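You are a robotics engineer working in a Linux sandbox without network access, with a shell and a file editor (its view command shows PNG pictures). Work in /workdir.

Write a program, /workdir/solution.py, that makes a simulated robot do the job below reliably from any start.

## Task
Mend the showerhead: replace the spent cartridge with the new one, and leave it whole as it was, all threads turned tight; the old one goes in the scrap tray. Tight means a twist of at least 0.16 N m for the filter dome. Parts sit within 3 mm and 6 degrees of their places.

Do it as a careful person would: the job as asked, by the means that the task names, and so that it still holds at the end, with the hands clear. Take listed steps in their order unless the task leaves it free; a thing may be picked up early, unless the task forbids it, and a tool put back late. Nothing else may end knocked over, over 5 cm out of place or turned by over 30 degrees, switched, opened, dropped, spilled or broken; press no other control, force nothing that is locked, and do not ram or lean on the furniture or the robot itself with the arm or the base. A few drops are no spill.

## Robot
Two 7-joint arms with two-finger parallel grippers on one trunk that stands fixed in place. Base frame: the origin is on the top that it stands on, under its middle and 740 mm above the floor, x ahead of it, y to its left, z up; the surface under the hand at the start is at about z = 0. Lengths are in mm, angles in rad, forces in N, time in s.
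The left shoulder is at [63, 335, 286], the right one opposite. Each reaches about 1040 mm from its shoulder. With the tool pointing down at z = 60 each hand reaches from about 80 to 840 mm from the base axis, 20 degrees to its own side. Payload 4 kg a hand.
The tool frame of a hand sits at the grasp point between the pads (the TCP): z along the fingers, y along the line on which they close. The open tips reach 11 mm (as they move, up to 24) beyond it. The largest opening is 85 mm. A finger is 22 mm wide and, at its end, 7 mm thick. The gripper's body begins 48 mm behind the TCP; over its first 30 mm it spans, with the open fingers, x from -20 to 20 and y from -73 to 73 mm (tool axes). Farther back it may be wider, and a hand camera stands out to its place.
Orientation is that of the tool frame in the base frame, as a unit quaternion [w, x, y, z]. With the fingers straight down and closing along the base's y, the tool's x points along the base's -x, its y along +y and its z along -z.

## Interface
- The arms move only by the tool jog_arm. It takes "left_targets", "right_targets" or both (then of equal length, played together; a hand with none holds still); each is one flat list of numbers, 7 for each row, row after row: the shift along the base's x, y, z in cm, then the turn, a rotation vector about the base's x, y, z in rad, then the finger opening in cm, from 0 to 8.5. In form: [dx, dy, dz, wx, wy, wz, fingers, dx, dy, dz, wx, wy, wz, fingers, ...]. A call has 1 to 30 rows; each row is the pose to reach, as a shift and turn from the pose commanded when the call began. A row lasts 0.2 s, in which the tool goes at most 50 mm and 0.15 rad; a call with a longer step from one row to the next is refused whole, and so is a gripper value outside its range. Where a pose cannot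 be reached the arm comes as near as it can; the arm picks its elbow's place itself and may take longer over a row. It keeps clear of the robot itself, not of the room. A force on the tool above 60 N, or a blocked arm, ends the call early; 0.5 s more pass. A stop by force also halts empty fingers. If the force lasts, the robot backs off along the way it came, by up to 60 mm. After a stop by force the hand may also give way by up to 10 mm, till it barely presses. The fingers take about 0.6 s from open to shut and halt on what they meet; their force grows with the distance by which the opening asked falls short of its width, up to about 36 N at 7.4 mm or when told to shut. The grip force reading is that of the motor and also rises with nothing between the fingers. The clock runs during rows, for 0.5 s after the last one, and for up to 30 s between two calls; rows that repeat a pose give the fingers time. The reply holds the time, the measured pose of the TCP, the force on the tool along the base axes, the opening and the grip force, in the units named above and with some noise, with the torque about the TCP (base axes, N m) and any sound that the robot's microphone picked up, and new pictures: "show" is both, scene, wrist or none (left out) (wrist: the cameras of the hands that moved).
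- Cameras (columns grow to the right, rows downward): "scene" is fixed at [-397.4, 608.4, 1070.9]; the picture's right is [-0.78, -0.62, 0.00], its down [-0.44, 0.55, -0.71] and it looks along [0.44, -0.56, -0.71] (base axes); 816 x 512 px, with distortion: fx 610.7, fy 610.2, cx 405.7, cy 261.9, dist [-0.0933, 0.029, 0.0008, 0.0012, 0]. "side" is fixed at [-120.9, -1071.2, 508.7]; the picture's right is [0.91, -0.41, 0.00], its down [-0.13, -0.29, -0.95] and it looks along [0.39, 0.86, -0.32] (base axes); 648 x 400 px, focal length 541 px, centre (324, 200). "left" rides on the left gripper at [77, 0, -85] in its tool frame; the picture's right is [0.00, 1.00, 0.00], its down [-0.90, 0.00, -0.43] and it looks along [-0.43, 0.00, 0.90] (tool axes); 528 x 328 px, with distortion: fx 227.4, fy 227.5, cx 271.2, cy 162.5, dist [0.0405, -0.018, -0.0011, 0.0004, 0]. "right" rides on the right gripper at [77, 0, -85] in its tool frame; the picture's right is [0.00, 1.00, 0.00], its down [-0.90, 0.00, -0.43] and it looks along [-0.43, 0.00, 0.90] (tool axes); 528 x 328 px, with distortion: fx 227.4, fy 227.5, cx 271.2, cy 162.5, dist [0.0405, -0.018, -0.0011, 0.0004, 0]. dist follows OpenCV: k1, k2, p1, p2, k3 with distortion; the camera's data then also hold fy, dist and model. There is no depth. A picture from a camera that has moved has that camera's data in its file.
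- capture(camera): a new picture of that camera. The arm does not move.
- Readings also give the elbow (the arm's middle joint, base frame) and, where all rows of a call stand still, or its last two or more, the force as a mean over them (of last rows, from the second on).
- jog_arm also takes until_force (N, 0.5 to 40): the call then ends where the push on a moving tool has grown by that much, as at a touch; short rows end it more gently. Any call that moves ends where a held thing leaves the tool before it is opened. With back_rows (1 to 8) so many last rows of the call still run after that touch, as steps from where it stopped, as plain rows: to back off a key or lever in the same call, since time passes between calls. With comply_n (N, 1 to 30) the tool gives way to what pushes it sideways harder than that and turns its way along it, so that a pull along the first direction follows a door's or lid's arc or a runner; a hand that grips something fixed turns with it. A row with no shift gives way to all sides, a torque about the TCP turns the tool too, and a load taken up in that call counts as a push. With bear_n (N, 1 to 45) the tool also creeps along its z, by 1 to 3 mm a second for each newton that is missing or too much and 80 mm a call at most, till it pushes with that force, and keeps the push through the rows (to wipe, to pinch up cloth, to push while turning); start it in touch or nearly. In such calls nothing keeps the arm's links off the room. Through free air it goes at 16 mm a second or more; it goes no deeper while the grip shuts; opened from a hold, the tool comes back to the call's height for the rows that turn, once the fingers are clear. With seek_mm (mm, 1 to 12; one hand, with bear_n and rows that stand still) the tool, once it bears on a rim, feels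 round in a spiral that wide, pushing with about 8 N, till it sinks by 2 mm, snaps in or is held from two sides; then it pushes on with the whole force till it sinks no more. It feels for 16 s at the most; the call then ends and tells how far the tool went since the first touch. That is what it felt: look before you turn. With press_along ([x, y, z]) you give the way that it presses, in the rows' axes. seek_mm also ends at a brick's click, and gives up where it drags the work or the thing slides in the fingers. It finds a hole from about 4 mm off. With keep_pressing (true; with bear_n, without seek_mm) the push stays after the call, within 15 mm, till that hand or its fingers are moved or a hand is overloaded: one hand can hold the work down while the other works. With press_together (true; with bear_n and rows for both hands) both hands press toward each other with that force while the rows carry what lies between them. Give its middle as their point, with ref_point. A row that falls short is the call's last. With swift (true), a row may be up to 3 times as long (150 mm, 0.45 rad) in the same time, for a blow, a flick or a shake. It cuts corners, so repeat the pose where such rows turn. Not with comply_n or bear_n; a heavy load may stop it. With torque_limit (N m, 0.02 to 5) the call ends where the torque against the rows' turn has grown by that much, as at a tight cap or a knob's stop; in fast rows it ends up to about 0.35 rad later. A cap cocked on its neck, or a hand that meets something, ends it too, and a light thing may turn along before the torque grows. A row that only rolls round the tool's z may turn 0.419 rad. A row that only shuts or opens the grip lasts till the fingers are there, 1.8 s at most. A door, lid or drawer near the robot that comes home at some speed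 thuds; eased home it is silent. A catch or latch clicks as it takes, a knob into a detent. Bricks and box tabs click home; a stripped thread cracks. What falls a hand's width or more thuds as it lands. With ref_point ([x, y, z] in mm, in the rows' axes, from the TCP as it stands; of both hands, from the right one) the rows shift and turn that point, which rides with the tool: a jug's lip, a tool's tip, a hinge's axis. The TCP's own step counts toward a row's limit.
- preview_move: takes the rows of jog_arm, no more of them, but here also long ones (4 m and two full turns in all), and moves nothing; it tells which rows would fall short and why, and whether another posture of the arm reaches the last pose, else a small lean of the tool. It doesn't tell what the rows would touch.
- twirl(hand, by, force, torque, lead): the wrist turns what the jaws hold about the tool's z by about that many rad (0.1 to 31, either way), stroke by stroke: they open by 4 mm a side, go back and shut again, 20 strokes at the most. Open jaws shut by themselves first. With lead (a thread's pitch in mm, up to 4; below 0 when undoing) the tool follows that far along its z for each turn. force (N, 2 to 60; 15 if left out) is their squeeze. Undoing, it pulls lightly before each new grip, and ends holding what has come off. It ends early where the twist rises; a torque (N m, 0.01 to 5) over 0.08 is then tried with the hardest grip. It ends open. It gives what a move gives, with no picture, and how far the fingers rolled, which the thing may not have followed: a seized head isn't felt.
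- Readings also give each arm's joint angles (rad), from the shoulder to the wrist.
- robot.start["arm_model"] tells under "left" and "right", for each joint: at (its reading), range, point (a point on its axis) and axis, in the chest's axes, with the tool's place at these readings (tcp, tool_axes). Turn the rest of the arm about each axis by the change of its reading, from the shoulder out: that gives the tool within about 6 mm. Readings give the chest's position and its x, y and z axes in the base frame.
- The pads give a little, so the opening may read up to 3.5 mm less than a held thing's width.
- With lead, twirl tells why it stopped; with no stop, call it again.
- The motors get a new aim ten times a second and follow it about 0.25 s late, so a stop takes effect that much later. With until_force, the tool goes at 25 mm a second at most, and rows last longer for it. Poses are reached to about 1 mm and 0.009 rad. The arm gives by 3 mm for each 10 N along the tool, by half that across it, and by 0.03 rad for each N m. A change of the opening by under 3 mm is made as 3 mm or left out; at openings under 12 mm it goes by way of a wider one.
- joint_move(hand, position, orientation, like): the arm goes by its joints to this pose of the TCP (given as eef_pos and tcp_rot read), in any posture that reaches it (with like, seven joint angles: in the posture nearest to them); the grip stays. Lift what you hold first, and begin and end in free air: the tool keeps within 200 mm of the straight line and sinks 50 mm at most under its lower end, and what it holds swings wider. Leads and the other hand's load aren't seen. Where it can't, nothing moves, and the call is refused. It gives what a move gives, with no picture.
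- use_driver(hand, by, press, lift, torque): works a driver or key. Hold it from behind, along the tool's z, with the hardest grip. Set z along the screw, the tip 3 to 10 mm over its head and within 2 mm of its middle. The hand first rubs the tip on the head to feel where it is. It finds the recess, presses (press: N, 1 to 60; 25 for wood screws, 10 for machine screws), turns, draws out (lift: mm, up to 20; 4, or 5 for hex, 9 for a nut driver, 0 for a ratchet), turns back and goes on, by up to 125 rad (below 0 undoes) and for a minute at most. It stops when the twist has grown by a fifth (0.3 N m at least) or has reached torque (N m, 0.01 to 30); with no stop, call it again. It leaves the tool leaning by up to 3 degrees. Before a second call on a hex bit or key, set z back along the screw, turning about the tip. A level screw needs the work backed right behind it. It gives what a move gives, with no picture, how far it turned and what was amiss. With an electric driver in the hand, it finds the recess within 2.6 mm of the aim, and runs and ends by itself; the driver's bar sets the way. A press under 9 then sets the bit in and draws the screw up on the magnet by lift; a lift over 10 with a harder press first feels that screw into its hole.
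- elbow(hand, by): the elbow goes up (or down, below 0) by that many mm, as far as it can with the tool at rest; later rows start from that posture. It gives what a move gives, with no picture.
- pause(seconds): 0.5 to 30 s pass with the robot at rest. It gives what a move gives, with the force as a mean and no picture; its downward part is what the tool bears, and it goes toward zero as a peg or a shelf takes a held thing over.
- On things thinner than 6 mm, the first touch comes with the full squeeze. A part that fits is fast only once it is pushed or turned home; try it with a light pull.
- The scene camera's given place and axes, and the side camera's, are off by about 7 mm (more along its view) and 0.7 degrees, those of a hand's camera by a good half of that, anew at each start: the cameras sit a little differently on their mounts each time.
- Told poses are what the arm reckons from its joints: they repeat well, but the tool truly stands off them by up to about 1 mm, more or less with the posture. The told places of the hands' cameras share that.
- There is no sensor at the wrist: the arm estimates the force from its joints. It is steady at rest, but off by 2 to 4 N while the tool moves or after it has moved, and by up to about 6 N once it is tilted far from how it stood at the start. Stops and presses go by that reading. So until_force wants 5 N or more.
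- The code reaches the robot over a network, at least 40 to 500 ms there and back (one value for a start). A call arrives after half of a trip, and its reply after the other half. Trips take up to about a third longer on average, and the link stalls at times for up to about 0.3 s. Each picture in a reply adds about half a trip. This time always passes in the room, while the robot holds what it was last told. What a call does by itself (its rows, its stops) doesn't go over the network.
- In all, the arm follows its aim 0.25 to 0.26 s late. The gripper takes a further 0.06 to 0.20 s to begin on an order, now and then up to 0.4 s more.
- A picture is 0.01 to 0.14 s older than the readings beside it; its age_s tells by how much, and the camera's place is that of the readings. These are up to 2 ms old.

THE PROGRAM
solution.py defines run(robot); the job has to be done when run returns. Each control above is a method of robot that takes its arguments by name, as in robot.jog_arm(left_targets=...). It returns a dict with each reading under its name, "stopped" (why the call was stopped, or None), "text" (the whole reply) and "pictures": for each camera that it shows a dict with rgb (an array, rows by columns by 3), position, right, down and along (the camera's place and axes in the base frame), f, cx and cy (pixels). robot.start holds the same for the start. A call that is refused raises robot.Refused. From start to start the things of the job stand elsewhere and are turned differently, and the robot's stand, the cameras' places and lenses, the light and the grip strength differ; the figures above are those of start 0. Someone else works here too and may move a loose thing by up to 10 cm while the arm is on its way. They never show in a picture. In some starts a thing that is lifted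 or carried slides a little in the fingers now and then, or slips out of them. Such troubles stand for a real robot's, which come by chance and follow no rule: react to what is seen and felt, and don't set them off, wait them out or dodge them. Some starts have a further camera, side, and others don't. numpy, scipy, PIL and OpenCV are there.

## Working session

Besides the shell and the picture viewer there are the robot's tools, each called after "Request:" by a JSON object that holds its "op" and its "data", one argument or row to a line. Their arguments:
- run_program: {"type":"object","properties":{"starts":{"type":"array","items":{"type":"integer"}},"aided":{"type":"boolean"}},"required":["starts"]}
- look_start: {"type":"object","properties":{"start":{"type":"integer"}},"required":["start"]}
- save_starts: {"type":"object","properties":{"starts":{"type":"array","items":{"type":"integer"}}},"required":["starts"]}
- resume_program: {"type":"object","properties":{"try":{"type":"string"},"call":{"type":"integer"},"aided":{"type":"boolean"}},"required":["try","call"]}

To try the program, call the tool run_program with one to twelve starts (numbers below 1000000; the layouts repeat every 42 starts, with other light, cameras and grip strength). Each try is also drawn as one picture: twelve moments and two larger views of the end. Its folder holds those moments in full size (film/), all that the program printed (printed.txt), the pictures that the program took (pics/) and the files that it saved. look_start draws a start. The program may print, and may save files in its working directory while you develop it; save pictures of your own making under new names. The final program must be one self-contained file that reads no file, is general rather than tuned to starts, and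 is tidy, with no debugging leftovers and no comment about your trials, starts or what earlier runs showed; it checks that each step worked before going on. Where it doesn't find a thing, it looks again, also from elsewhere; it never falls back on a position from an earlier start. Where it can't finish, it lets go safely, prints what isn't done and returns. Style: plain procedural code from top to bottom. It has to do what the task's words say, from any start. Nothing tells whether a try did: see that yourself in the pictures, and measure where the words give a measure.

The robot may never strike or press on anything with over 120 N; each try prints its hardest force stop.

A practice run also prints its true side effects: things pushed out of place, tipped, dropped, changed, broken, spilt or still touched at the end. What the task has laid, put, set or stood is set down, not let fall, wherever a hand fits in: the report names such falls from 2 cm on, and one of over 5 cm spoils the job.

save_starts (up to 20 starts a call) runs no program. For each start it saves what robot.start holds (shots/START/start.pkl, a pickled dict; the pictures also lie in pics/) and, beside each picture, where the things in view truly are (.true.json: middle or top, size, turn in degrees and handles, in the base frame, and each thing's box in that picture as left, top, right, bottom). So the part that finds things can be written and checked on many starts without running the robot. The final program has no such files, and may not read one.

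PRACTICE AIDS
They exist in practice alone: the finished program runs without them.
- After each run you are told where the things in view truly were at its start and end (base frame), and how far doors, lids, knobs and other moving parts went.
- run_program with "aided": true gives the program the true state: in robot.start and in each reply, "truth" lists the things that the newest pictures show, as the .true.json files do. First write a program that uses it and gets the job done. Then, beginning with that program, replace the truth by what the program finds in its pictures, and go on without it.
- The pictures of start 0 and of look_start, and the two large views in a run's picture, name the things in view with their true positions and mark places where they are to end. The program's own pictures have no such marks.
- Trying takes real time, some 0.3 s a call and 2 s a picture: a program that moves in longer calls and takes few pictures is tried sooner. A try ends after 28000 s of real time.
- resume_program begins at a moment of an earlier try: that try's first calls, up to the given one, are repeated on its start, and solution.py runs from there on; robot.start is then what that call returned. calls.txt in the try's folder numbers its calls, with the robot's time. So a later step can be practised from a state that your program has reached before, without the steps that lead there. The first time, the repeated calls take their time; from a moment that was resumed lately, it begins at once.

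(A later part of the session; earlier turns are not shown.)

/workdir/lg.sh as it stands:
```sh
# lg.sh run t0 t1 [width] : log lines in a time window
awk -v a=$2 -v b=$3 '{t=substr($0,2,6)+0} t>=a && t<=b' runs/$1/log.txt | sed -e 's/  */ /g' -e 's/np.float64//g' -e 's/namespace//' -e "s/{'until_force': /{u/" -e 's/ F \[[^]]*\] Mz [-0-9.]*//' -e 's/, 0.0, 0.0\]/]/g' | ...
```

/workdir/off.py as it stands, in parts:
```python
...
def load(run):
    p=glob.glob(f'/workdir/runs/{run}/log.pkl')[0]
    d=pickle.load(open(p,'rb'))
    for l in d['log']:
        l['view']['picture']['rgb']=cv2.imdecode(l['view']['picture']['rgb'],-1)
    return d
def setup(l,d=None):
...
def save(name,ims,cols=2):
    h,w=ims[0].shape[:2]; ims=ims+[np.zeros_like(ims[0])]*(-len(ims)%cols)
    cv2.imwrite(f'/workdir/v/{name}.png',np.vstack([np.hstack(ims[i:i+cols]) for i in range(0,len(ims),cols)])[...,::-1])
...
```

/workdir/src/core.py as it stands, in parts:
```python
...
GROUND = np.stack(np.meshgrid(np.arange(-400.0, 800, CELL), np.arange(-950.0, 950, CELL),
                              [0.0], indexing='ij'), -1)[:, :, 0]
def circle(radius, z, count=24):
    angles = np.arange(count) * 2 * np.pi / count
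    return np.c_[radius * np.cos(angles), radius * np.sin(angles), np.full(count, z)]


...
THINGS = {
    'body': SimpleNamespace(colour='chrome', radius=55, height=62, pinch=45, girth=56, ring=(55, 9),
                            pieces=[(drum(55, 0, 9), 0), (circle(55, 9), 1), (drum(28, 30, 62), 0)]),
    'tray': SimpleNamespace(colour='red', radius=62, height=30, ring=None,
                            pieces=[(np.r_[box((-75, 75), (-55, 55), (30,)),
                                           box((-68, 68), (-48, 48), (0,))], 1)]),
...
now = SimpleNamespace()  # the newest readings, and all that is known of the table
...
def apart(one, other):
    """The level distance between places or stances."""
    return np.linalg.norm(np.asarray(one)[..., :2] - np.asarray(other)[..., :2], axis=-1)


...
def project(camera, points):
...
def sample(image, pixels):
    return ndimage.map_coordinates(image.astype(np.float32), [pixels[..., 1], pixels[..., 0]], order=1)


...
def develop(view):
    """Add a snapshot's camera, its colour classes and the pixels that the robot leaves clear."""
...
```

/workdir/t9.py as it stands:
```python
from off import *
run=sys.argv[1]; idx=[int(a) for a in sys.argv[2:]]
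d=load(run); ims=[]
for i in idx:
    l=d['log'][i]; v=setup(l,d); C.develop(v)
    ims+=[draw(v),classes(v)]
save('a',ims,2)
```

```bash
cd /workdir && ./lg.sh 025_start71 362 440 190; echo; ./lg.sh 025_start67 250 258 420 | grep -v 'preview failed' | tail -4
```

```text
[ 362.7] jog_ r 2 {u6} [245.9 49.9 123.1 0.79 -0. ] w 40.9 
[ 365.2] jog_ r 8 {u6} [245.2 50. 109. 0.79 -0. ] w 40.9 stopped in row 8 (right hand): the force on the tool changed by as muc
[ 366.6] jog_ r 3 [245.2 50. 109. 0.78 -0. ] w 56.8 
[ 367.9] jog_ r 3 [244.9 49.3 153.8 0.78 0.01] w 56.8 
[ 369.9] jog_ r 3 [245.1 49.3 153.7 0.78 0.01] w 85.3 
[ 369.9] OBS#41 r body body[244.9, 49.7, 31.0] err[0.9, 0.7] tilt0 lost stack ['new', 'cap'] 0.1s
[ 369.9] < shows_seated True 0.0s
[ 369.9] < insert None 0.3s
[ 369.9] > tighten
[ 369.9] > plan_move dome body
[ 369.9] < plan_move (hand='right', grasp=array([ 257.94, -151.17, 36.75, 0.79, 0. ]), rise=(79.75), pitch=0, goal='body', braced=False) 0.0s
[ 369.9] > take dome
[ 372.8] jog_ r 7 [ 257.6 -150.9 116.9 0.78 0. ] w 78.3 
[ 372.8] OBS#42 r dome dome[260.3, -149.4, 42.0] err[1.3, 0.6] tilt0 lost stack ['new', 'cap'] 0.3s
[ 376.7] jog_ r 14 {u10} [ 260.1 -149.6 48.2 0.79 -0. ] w 78.3 
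[ 377.9] jog_ r 3 {u10} [ 260.6 -148.8 37. 0.78 -0.01] w 78.3 
[ 377.9] OBS#43 r None dome[260.3, -150.1, 42.0] err[1.3, -0.1] tilt0 lost stack ['new', 'cap'] 0.1s
[ 379.9] jog_ r 3 [ 260.6 -148.6 37.3 0.79 -0. ] w 54.8 
[ 381.1] jog_ r 3 [ 261.1 -149.5 61.7 0.79 -0. ] w 55.1 
[ 381.1] < take True 0.4s
[ 381.1] > insert
[ 383.5] jog_ r 8 [244.6 49.4 160.5 0.79 0.01] w 54.8 
[ 383.5] OBS#44 r body body[234.7, 82.4, 31.0] err[0.7, 1.4] tilt0 lost stack ['new', 'cap'] 0.1s
[ 385.1] jog_ r 2 [235.5 83.7 161.6 0.79 0. ] w 54.8 
[ 385.1] OBS#45 r body body[237.3, 82.3, 31.0] err[1.3, -12.7] tilt20 spent[218.8, 239.6, 37.5] err[1.8, 1.6] tilt0 lost stack ['new', 'cap'] 0.1s
[ 387.0] jog_ r 4 {u6} [237. 83.2 153.1 0.78 -0. ] w 54.8 stopped in row 4 (right hand): the force on the tool changed by as muc
[ 387.0] PRINT the body is no longer under the hand
[ 387.0] > recover
[ 388.1] jog_ r 1 [237.3 82.6 157.9 0.78 -0. ] w 54.8 
[ 388.1] > set_down table
[ 390.4] jog_ r 7 [280.9 -87.4 66.5 0.79 -0.01] w 54.8 
[ 390.4] OBS#47 r table lost stack ['new', 'cap'] 0.1s
[ 391.9] jog_ r 2 {u6} [280.8 -87.4 66.3 0.79 0. ] w 54.8 stopped in row 2 (right hand): the force on the tool changed by as muc
[ 391.9] PRINT the dome came down on something
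[ 392.7] jog_ r 1 [280.7 -87.2 67. 0.79 0. ] w 54.8 
[ 392.7] > set_down table
[ 393.8] jog_ r 1 [280.9 -88.9 65.5 0.79 -0. ] w 54.8 
[ 393.8] OBS#48 r table lost stack ['new', 'cap'] 0.1s
[ 395.1] jog_ r 1 {u6} [281. -89.2 65.5 0.79 -0. ] w 54.8 stopped in row 1 (right hand): the force on the tool changed by as muc
[ 395.1] PRINT the dome came down on something
[ 396.2] jog_ r 20 {u6} [280.7 -88.7 65.4 0.79 -0. ] w 54.8 stopped in row 2 (right hand): the force on the tool changed by as muc
[ 397.6] jog_ r 3 [281.3 -89.4 65.4 0.79 -0. ] w 72.5 
[ 399.1] jog_ r 4 [280.3 -89. 145.2 0.79 0. ] w 72.5 
[ 400.8] jog_ r 3 [280.2 -89. 144.7 0.79 0. ] w 85.3 
[ 402.9] paus r 0 {'seconds': 1.5} [280.2 -89. 144.7 0.79 0. ] w 85.3 
[ 404.1] jog_ r 3 [280.2 -89. 144.7 0.79 0. ] w 85.3 
[ 405.0] jog_ r 1 [279.6 -88.3 175.2 0.79 0. ] w 85.3 
[ 405.0] < recover None 0.3s
[ 405.0] > search dome
[ 406.4] jog_ r 3 [281. -89.7 260.1 0.79 0. ] w 85.3 
[ 406.4] OBS#49 r dome body[234.3, 84.5, 31.0] err[0.3, 3.5] tilt0 dome[253.1, -116.5, 41.5] err[1.1, 1.5] tilt0 lost stack ['new', 'cap'] 0.3s
[ 406.4] < search None 0.3s
[ 406.4] > plan_move dome body
[ 406.4] < plan_move (hand='right', grasp=array([ 253.15, -116.49, 36.25, 0.79, 0. ]), rise=(79.75), pitch=0, goal='body', braced=False) 0.0s
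[ 406.4] > take dome
[ 408.8] jog_ r 5 [ 252.4 -116.5 115.6 0.79 0. ] w 78.3 
[ 408.8] OBS#50 r dome dome[253.5, -116.9, 41.5] err[1.5, 1.1] tilt0 lost stack ['new', 'cap'] 0.3s
[ 412.8] jog_ r 14 {u10} [ 253.9 -117.1 48.1 0.79 0. ] w 78.3 
[ 414.0] jog_ r 3 {u10} [ 253.9 -116.6 36.4 0.79 0. ] w 78.3 
[ 414.0] OBS#51 r None dome[253.5, -118.4, 41.5] err[1.5, -0.4] tilt0 lost stack ['new', 'cap'] 0.1s
[ 415.9] jog_ r 3 [ 253.7 -116.6 36.4 0.79 -0. ] w 56.0 
[ 417.2] jog_ r 3 [ 253.3 -116.7 60.8 0.79 -0. ] w 56.0 
[ 417.2] < take True 0.4s
[ 417.2] > insert
[ 419.6] jog_ r 8 [234.9 85.1 159.6 0.79 -0. ] w 56.0 
[ 419.6] OBS#52 r body body[234.4, 81.8, 31.0] err[0.4, 0.8] tilt0 spent[218.6, 240.3, 37.5] err[1.6, 2.3] tilt0 lost stack ['new', 'cap'] 0.2s
[ 421.4] jog_ r 4 {u6} [234.5 82.1 147.8 0.79 -0.01] w 56.0 
[ 422.6] jog_ r 3 {u6} [234.4 81.9 138.3 0.79 -0. ] w 56.0 
[ 427.3] jog_ r 18 {u6} [234.5 82.2 93.8 0.79 -0.01] w 56.0 stopped in row 18 (right hand): the force on the tool changed by as mu
[ 428.7] jog_ r 3 [235. 81.5 93.9 0.79 -0.01] w 72.5 
[ 430.2] jog_ r 4 [234.4 82.7 173.9 0.79 -0.01] w 72.5 
[ 431.6] jog_ r 3 [234.6 82.7 173.6 0.78 -0.01] w 85.3 
[ 431.6] OBS#54 r body body[233.9, 81.6, 31.0] err[0.9, 0.6] tilt0 spent[218.7, 239.7, 37.5] err[1.7, 1.7] tilt0 lost stack ['new', 'cap', 'dome'] 0.2s
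[ 431.6] < shows_seated True 0.0s
[ 431.6] < insert None 0.4s
[ 431.6] > straddle
[ 433.4] jog_ r 4 [233.5 82.1 166.7 1.17 -0. ] w 76.0 
[ 433.4] OBS#55 r body body[234.0, 81.4, 31.0] err[1.0, 0.4] tilt0 lost stack ['new', 'cap', 'dome'] 0.2s
[ 433.4] < straddle [(-0.32927447091131556), (2.6707255290886844)] 0.2s
[ 436.0] jog_ r 4 [234.8 81.6 166.8 2.67 -0. ] w 76.3 
[ 438.6] jog_ r 10 {u10} [232.8 81.5 116.9 2.67 -0. ] w 76.0 
[ 439.9] jog_ r 3 {u10} [234.5 81.1 104.7 2.68 -0. ] w 76.0 

[ 252.5] > pull_against_brace
[ 257.8] jog_ r 20 [ 187. -132.3 302.4 0.59 0.77] w 76.3 right hand out of reach, approached as far as the arm can: row 18 (row 18: the arm would meet the other arm; short by 28.0 mm and 
[ 257.8] PRINT the right arm fell short: out of reach
[ 257.8] > recover
```

```bash
cd /workdir && ./lg.sh 025_start73 245 310 330 | grep -v 'preview failed' | cut -c1-250; echo ...; ./lg.sh 025_start73 465 500 170 | grep -v 'preview failed'
```

```text
[ 246.0] jog_ l 2 [ 127.5 -185.3 129.1 -1.05 -0. ] w 40.8 
[ 247.6] jog_ l 1 [ 127.1 -183.8 143.5 -1.05 -0.01] w 40.8 
[ 247.6] < take True 0.4s
[ 247.6] > set_down table
[ 253.4] jog_ l 20 [475.3 49.8 54.3 -1.05 -0. ] w 40.5 
[ 254.6] jog_ l 1 [499.6 30.1 52.2 -1.05 -0.01] w 40.5 
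[ 254.6] OBS#21 l table lost stack ['spent'] 0.1s
[ 256.2] jog_ l 1 {u6} [499.5 30.3 50. -1.05 -0.01] w 40.5 
[ 259.7] jog_ l 13 {u6} [500.1 31.4 22.6 -1.05 -0.01] w 40.5 
[ 259.7] PRINT the cap did not come to rest
[ 259.7] > recover
[ 261.0] jog_ l 2 [499.9 31.1 46. -1.05 -0. ] w 40.5 
[ 261.0] > set_down table
[ 262.4] jog_ l 1 [499.2 30.8 52.3 -1.05 -0. ] w 40.5 
[ 262.4] OBS#22 l table lost stack ['spent'] 0.1s
[ 264.1] jog_ l 1 {u6} [500.1 30.7 49.7 -1.05 -0.01] w 40.5 
[ 267.7] jog_ l 12 {u6} [500. 30. 22.7 -1.05 -0. ] w 40.5 stopped in row 12 (left hand): the force on the tool changed by as muc
[ 269.3] jog_ l 3 [499.1 30.3 22.6 -1.05 -0. ] w 57.1 
[ 270.8] jog_ l 3 [500.7 29.5 68.1 -1.04 -0. ] w 57.1 
[ 272.7] jog_ l 3 [500.6 29.3 67.7 -1.05 -0. ] w 85.3 
[ 272.7] OBS#23 l cap cap[499.5, 29.1, 7.5] err[-0.5, 0.1] tilt0 lost stack ['spent'] 0.1s
[ 272.7] < set_down None 0.2s
[ 275.6] paus l 0 {'seconds': 1.5} [500.6 29.2 67.6 -1.05 -0. ] w 85.3 
[ 277.1] jog_ l 3 [500.6 29.2 67.6 -1.05 -0. ] w 85.3 
[ 278.8] jog_ l 4 [500.8 29.9 172.7 -1.05 -0. ] w 85.3 
[ 278.8] < recover None 0.2s
[ 278.8] > plan_move spent tray
[ 278.8] < plan_move (hand='left', grasp=array([ 120.88, -184.88, 89.51, -3.14, 0.55]), rise=45, pitch=0, goal='tray', braced=True) 2.9s
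[ 278.8] > take spent
[ 292.0] jog_ l 20 [ 128. -170.1 161.5 -3.1 0.54] w 63.2 
[ 293.2] jog_ l 1 [ 121.1 -184.1 133.8 -3.15 0.55] w 63.2 
[ 293.2] OBS#24 l body body[130.0, -186.6, 31.0] err[1.0, -0.6] tilt0 new[199.4, -396.3, 33.0] err[3.4, -2.3] tilt0 lost stack ['spent'] 0.1s
[ 293.2] < shows_seated True 0.1s
[ 296.2] jog_ l 7 {u10} [ 122.7 -187.5 102.3 -3.14 0.55] w 63.2 
[ 297.6] jog_ l 3 {u10} [ 123.4 -186.1 89.1 -3.14 0.55] w 63.2 
[ 297.6] OBS#25 l None body[130.2, -185.4, 31.0] err[1.2, 0.6] tilt0 lost stack ['spent'] 0.1s
[ 300.6] jog_ l 3 [ 123.4 -186.2 89.9 -3.14 0.55] w 40.5 
[ 300.6] > pull_against_brace
[ 306.9] jog_ r 20 [ 170.8 -169.4 319. 0.66 0.89] w 76.5 right hand out of reach, approached as far as the arm can: row 19 (row 19: the arm would meet the other arm; short by 33.0 mm and 
[ 306.9] PRINT the right arm fell short: out of reach
[ 306.9] > recover
[ 309.3] paus l 0 {'seconds': 1.5} [ 123.3 -186.5 89.9 -3.14 0.55] w 40.5 
...
[ 465.4] jog_ r 7 [ 11.2 -615.8 359.9 -1.75 -0. ] w 76.5 
[ 469.2] join r 0 [ 9.1 -616. 360.2 -1.75 -0. ] w 76.5 
[ 469.2] < pull_against_brace None 0.6s
[ 469.2] < take True 1.0s
[ 469.2] > set_down tray
[ 473.3] jog_ l 12 [184.5 65.2 118.3 -1.57 0.3 ] w 40.8 
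[ 473.3] OBS#32 l tray tray[189.2, 69.0, 15.0, -2.1, 0.0] err[0.2, -1.0] tilt0 lost stack [] 0.2s
[ 476.3] jog_ l 7 {u6} [189.2 64.6 86.4 -1.57 0.3 ] w 40.8 
[ 479.5] jog_ l 12 {u6} [189.9 66. 55.9 -1.57 0.3 ] w 40.8 
[ 479.5] PRINT the spent did not come to rest
[ 479.5] > recover
[ 480.8] jog_ l 2 [189.5 65.5 82.8 -1.57 0.29] w 40.8 
[ 480.8] > set_down table
[ 484.2] jog_ l 7 [361.9 166.1 85.5 -1.05 0.3 ] w 40.8 
[ 484.2] OBS#33 l table lost stack [] 0.1s
[ 485.9] jog_ l 1 {u6} [362.4 167.2 82.2 -1.05 0.3 ] w 40.8 
[ 489.1] jog_ l 12 {u6} [362. 165.5 52.3 -1.05 0.29] w 40.8 
[ 489.1] PRINT the spent did not come to rest
[ 490.4] jog_ l 2 [361.6 165.9 82.5 -1.05 0.29] w 40.8 
[ 490.4] > set_down table
[ 491.9] jog_ l 1 [361.7 167.2 84.2 -1.04 0.31] w 40.8 
[ 491.9] OBS#34 l table lost stack [] 0.1s
[ 493.6] jog_ l 1 {u6} [362.6 165.9 83.4 -1.05 0.29] w 40.8 
[ 497.0] jog_ l 13 {u6} [361.9 166.5 52.1 -1.05 0.29] w 40.8 
[ 497.0] PRINT the spent did not come to rest
[ 499.1] jog_ l 9 {u6} [362. 166.6 40.7 -1.05 0.3 ] w 40.8 stopped in row 6 (left hand): the force on the tool changed by as much
```

```bash
cd /workdir && ./lg.sh 025_start47 200 700 330 | grep -v 'jog_\|OBS\|shows_seated' | sed 's/hand would fall short: row [0-9, ]*(row//; s/; short by.*//' | cut -c1-170 | awk '/preview failed/{n++; if(n%3)next} {print}' | head -50; python - <<'E'
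from off import *
d=load('025_start71'); ims=[]
for i in (43,44,45,47):
    l=d['log'][i]; v=setup(l,d); C.develop(v); ims.append(v.picture['rgb'])
save('a',ims,2)
E
```

```text
[ 204.5] < unscrew None 1.5s
[ 204.5] > plan_move dome table
[ 204.5] < plan_move (hand='left', grasp=array([145.2 , -49.4 , 93.25, -0.79, 0. ]), rise=(79.75), pitch=0, goal='table', braced=False) 0.1s
[ 204.5] > take dome
[ 220.2] < take True 0.4s
[ 220.2] > set_down table
[ 232.6] < set_down None 0.4s
[ 232.6] > plan_move cap table
[ 232.6] < plan_move (hand='left', grasp=array([145.74, -49.06, 109. , -0.79, 0. ]), rise=45, pitch=0, goal='table', braced=False) 0.2s
[ 232.6] > take cap
[ 247.6] < take True 0.3s
[ 247.6] > set_down table
[ 264.0] < set_down None 0.7s
[ 264.0] > plan_move spent tray
[ 264.0] < plan_move None 0.4s
[ 264.0] > plan_move spent table
[ 264.0] < plan_move None 0.4s
[ 264.0] > shift_body
[ 284.2] < shift_body None 1.7s
[ 284.2] > plan_move spent tray
[ 284.2] < plan_move None 1.1s
[ 284.2] > plan_move spent table
[ 284.2] preview failed {'left': [176.15, -76.26, 88.22, 0.52, -0.8], 'right': [184.84, -64.73, 47.65, 1.57, 0.95]} right  26: the arm would meet the other arm
[ 284.2] < plan_move None 1.8s
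[ 284.2] > shift_body
[ 306.6] < shift_body None 1.6s
[ 306.6] > plan_move spent tray
[ 306.6] < plan_move None 0.5s
[ 306.6] > plan_move spent table
[ 306.6] < plan_move None 0.5s
[ 306.6] > shift_body
[ 323.5] < shift_body None 1.7s
[ 323.5] > plan_move spent tray
[ 323.5] < plan_move None 0.9s
[ 323.5] > plan_move spent table
[ 323.5] preview failed {'left': [177.85, -74.67, 89.51, -2.88, 0.55], 'right': [184.92, -66.27, 47.65, 1.57, 0.95]} right  24: the arm would meet the other arm
[ 323.5] < plan_move None 1.6s
[ 323.5] > shift_body
[ 345.4] < shift_body None 1.5s
[ 345.4] > plan_move spent tray
[ 345.4] < plan_move None 0.5s
[ 345.4] > plan_move spent table
[ 345.4] < plan_move None 0.5s
[ 345.4] > shift_body
[ 363.7] < shift_body None 1.8s
[ 363.7] > plan_move spent tray
[ 363.7] preview failed {'left': [175.99, -77.49, 88.22, -2.62, 0.8], 'right': [184.68, -65.96, 47.65, 1.57, 0.95]} right  25: the arm would meet the other arm
[ 363.7] < plan_move None 0.8s
[ 363.7] > plan_move spent table
[ 363.7] < plan_move None 1.6s
```

View /workdir/v/a.png

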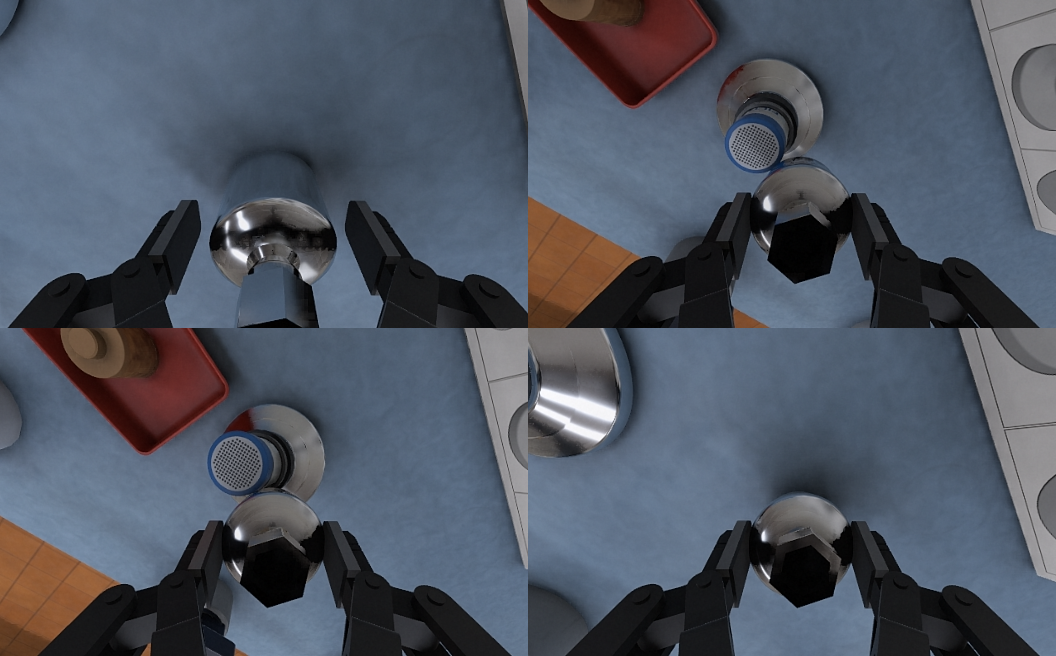

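```bash
cd /workdir
./lg.sh 025_start73 306 466 400 | grep -v 'preview failed\|shows_s' | awk '$0~/PRINT|plan_move \(|shift|brace/ || ($0~/jog_/ && ($0~/reach|stopped/ || $2+0>440))' | cut -c1-210; echo ...; ./lg.sh 025_start73 566 612 150 | grep -v 'preview failed\|^\[ [0-9.]*\] [<>]'
```

```text
[ 306.9] jog_ r 20 [ 170.8 -169.4 319. 0.66 0.89] w 76.5 right hand out of reach, approached as far as the arm can: row 19 (row 19: the arm would meet the other arm; short by 33.0 mm and 
[ 306.9] PRINT the right arm fell short: out of reach
[ 342.4] < plan_move (hand='right', grasp=array([ 134.15, -184.32, 89.27, 0.26, 0.3 ]), rise=45, pitch=0, goal='tray', braced=True) 2.7s
[ 360.3] > pull_against_brace
[ 382.7] PRINT there is no room to park the left arm
[ 384.4] PRINT there is no room to park the left arm
[ 386.2] PRINT there is no room to park the left arm
[ 390.3] jog_ r 20 {u6} [ 131. -187. 114.6 0.27 0.29] w 40.8 stopped in row 12 (right hand): the force on the tool changed by as mu
[ 413.8] < plan_move (hand='left', grasp=array([ 123.76, -188.69, 109.37, -2.88, 0.3 ]), rise=45, pitch=0, goal='tray', braced=True) 0.8s
[ 420.5] < plan_move (hand='left', grasp=array([ 124.34, -188.59, 93.37, -2.88, 0.3 ]), rise=45, pitch=0, goal='tray', braced=True) 1.1s
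[ 432.5] > pull_against_brace
[ 442.2] jog_ r 7 [ 174. -141.1 88.2 0.79 0.95] w 76.5 
[ 445.4] jog_ r 12 {u10} [ 140.2 -175.7 54.6 0.79 0.95] w 76.5 
[ 446.9] jog_ r 3 {u10} [ 133. -183.2 47.5 0.79 0.95] w 76.5 
[ 448.8] jog_ r 3 [ 133. -182.8 47.7 0.79 0.95] w 55.8 
[ 453.0] jog_ l 17 [ 125. -189.1 144.4 -2.88 0.29] w 40.8 
[ 454.9] jog_ r 3 [ 133. -183.1 47.7 0.79 0.95] w 76.5 
[ 456.9] jog_ r 5 [ 174. -142.2 88.5 0.79 0.95] w 76.5 
[ 462.4] jog_ r 20 [ 165.3 -365.7 277.7 -0.98 0.29] w 76.5 
[ 465.4] jog_ r 7 [ 11.2 -615.8 359.9 -1.75 -0. ] w 76.5 
...
[ 569.1] jog_ l 4 [ 199.4 -309.6 104.3 -1.83 -0. ] w 63.2 
[ 569.1] OBS#44 l new new[199.3, -310.2, 33.5] err[-0.7, -0.2] tilt0 lost stack [] 0.2s
[ 572.1] jog_ l 7 {u10} [ 199.7 -309.6 69.8 -1.83 0. ] w 63.2 
[ 573.5] jog_ l 3 {u10} [ 199.4 -310.8 57.9 -1.83 0. ] w 63.2 
[ 573.5] OBS#45 l None new[199.5, -310.0, 33.5] err[-0.5, -0.0] tilt0 lost stack [] 0.1s
[ 576.5] jog_ l 3 [ 199.4 -310.8 58.3 -1.83 0. ] w 40.5 
[ 578.0] jog_ l 3 [ 199.1 -311.2 83.3 -1.83 -0. ] w 31.3 
[ 578.0] PRINT the new slipped out of the fingers
[ 580.3] paus l 0 {'seconds': 1.5} [ 199. -311.2 82.5 -1.83 -0. ] w 32.0 
[ 582.2] jog_ l 3 [ 198.9 -311.2 82.4 -1.83 -0. ] w 52.0 
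[ 583.7] jog_ l 3 [ 198.9 -310.6 172.6 -1.83 -0. ] w 52.0 
[ 586.5] jog_ l 6 [ 173.8 -212.7 239.2 -1.3 -0.4] w 84.7 
[ 586.5] OBS#46 l new body[126.2, -188.6, 31.0] err[-1.8, -0.6] tilt0 new[201.6, -310.9, 33.0] err[0.6, 0.1] tilt0 lost stack [] 0.2s
[ 590.5] jog_ l 7 [ 200.9 -311.4 103.2 -1.05 0.01] w 62.9 
[ 590.5] OBS#47 l new body[124.7, -186.1, 31.0] err[-3.3, 1.9] tilt0 new[201.2, -310.7, 33.0] err[0.2, 0.3] tilt0 lost stack [] 0.2s
[ 593.7] jog_ l 7 {u10} [ 201.9 -310.5 70. -1.05 0. ] w 62.9 
[ 595.2] jog_ l 3 {u10} [ 200.8 -310.2 57.5 -1.06 -0. ] w 62.9 
[ 595.2] OBS#48 l None new[200.9, -310.4, 33.0] err[-0.1, 0.6] tilt0 lost stack [] 0.1s
[ 598.1] jog_ l 3 [ 200.7 -310.3 58. -1.06 -0. ] w 40.1 
[ 599.6] jog_ l 3 [ 200.4 -310. 82. -1.06 -0.01] w 40.1 
[ 602.6] jog_ l 7 [ 124.7 -186.4 146.2 -0.52 -0. ] w 29.2 stopped in row 7 (left hand): the held thing left the tool; the comman
[ 602.6] PRINT the new slipped out of the fingers
[ 604.9] paus l 0 {'seconds': 1.5} [ 124.7 -186.4 146.2 -0.52 -0. ] w 32.0 
[ 606.6] jog_ l 3 [ 124.7 -186.4 146.2 -0.52 -0. ] w 52.0 
[ 607.6] jog_ l 1 [ 124.1 -186.3 171.9 -0.52 -0. ] w 52.0 
[ 609.9] jog_ l 5 [ 125.6 -186.2 260. -1.05 -0.01] w 85.3 
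[ 609.9] OBS#49 l new body[128.0, -188.2, 31.0] err[0.0, -0.2] tilt0 dome[360.1, 32.4, 42.0] err[-0.9, 3.4] tilt0 lost {'new'} stack [] 0.2s
```

```bash
cd /workdir && grep -h -A12 '"leaflet"' shots/5/pics/*scene*.true.json | tr -d ' \n' | cut -c1-300; echo; cat > t17.py <<'E'
from off import *
from scipy import ndimage
ims=[]
for run in sys.argv[1:]:
    d=load(run); L=d['log']; Z=(0,70,140,210); op=np.zeros((len(Z),)+C.GROUND.shape[:2],bool); last=None
    for i,l in enumerate(L[:22]):
        setup(l if i>=6 else L[6],d); v=NS(**l['view'])
        if i<6: now.held=None
        C.develop(v)
        for k,z in enumerate(Z):
            P=C.GROUND+[0,0,z]; front=((P-v.camera.position)@v.camera.axes[:,2]>60)&(C.apart(P,v.camera.position)<2*(v.camera.position[2]-z))
            op[k]|=front&(C.sample(v.table|v.beyond,C.project(v.camera,P))>.9)
    op[0]=now.to_unknown>0; op=np.maximum.accumulate(op,0)
    im=np.repeat((op.sum(0)*60).astype(np.uint8)[...,None],3,2).copy(); im[now.to_wall<=0]//=2
    for n,p in list(now.places.items())+[('body',s) for s in now.shoulder.values()]:
        c=np.round((p[:2]-C.GROUND[0,0,:2])/C.CELL).astype(int); cv2.circle(im,(int(c[1]),int(c[0])),int(C.THINGS[n].radius/5),(255,0,0),1)
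    ims.append(cv2.resize(im[::-1,::-1][10:200,40:340],None,fx=2,fy=2,interpolation=cv2.INTER_NEAREST))
save('a',ims,2)
E
python t17.py 025_start47 025_start67 025_start73 025_start75
```

```text
{"time_s":0.0,"things":[{"name":"showerheadbody","centre":[145.0,-49.0,31.0],"size":[110.0,110.0,62.0],"yaw":-35.0,"tilt":0,"foot_top_z":[0.0,62.0],"box":[360,301,399,330]},{"name":"newcartridge","centre":[41.0,-173.0,33.0],"size":[41.0,41.0,66.0],"yaw":108.0,"tilt":0,"foot_top_z":[0.0,66.0],"box":[
```

View /workdir/v/a.png

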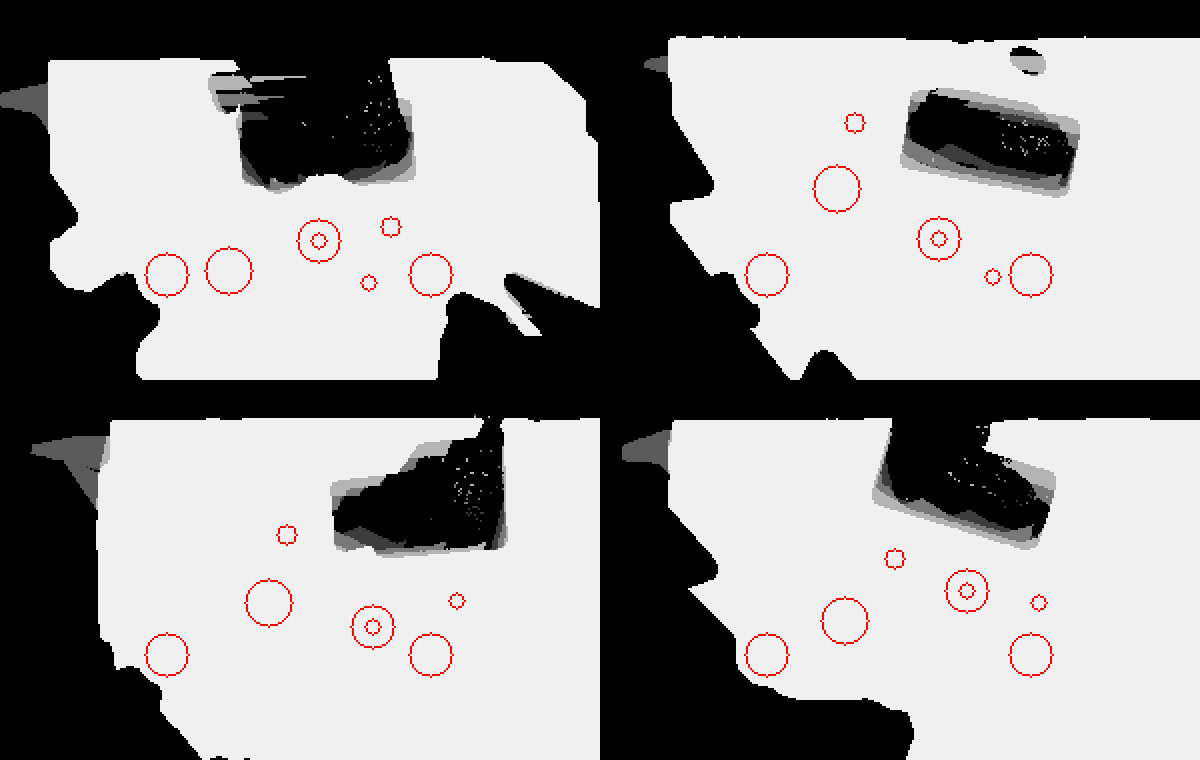

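```bash
cd /workdir && ./lg.sh 025_start73 609 660 200 | grep 'OBS\|PRINT\|plan_move (' | cut -c1-190 | head -12; python t9.py 025_start73 49 51
```

```text
[ 609.9] OBS#49 l new body[128.0, -188.2, 31.0] err[0.0, -0.2] tilt0 dome[360.1, 32.4, 42.0] err[-0.9, 3.4] tilt0 lost {'new'} stack [] 0.2s
[ 612.9] OBS#50 l body body[127.7, -187.6, 31.0] err[-0.3, 0.4] tilt0 spent[186.0, 70.8, 37.5] err[-3.0, 1.8] tilt0 tray[186.2, 75.8, 15.0, -2.1, 0.0] err[-2.8, 5.8] tilt0 lost stack ['new']
[ 630.0] OBS#51 l body body[127.7, -187.7, 31.0] err[-0.3, 0.3] tilt0 spent[186.8, 74.6, 37.5] err[-2.2, 5.6] tilt0 tray[185.5, 75.8, 15.0, -2.1, 0.0] err[-3.5, 5.8] tilt0 lost stack ['new']
[ 632.1] OBS#52 l body body[127.7, -187.8, 31.0] err[-0.3, 0.2] tilt0 spent[186.8, 74.6, 37.5] err[-2.2, 5.6] tilt0 tray[186.2, 75.0, 15.0, -2.1, 0.0] err[-2.8, 5.0] tilt0 lost stack ['new']
[ 634.3] OBS#53 l body body[127.9, -187.8, 31.0] err[-0.1, 0.2] tilt0 spent[186.8, 74.6, 37.5] err[-2.2, 5.6] tilt0 tray[185.5, 75.8, 15.0, -2.1, 0.0] err[-3.5, 5.8] tilt0 lost stack ['new']
[ 637.2] OBS#54 l body body[127.7, -187.6, 31.0] err[-0.3, 0.4] tilt0 lost stack ['new'] 0.1s
[ 654.7] OBS#55 l body body[127.6, -187.8, 31.0] err[-0.4, 0.2] tilt0 spent[186.8, 73.8, 37.5] err[-2.2, 4.8] tilt0 tray[185.5, 75.8, 15.0, -2.1, 0.0] err[-3.5, 5.8] tilt0 lost stack ['new']
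[ 657.6] OBS#56 l body body[127.9, -187.8, 31.0] err[-0.1, 0.2] tilt0 lost stack ['new'] 0.1s
```

View /workdir/v/a.png

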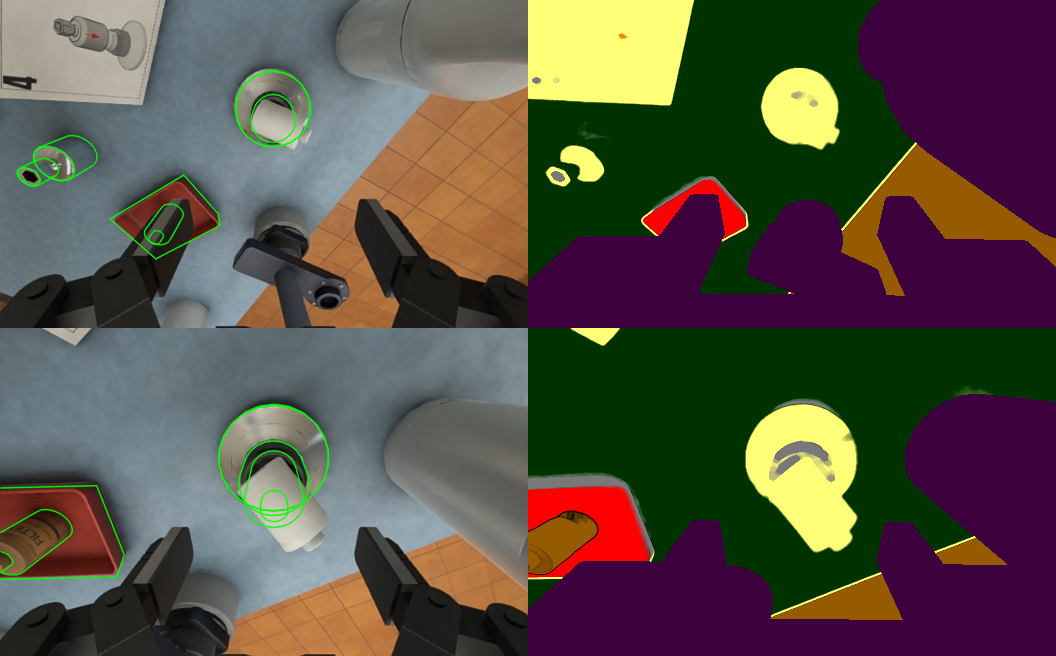

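```bash
cd /workdir && ls
```

```text
bench.py
dev.sh
devlib.py
e1.py
e2.py
ed.py
lg.sh
mk.sh
off.py
pics
runs
sheet.py
shots
solution.py
src
start0
states.pkl
t1.py
t10.py
t11.py
t12.py
t13.py
t14.py
t15.py
t16.py
t17.py
t2.py
t3.py
t4.py
t5.py
t6.py
t7.py
t8.py
t9.py
v
x_survey.py
```

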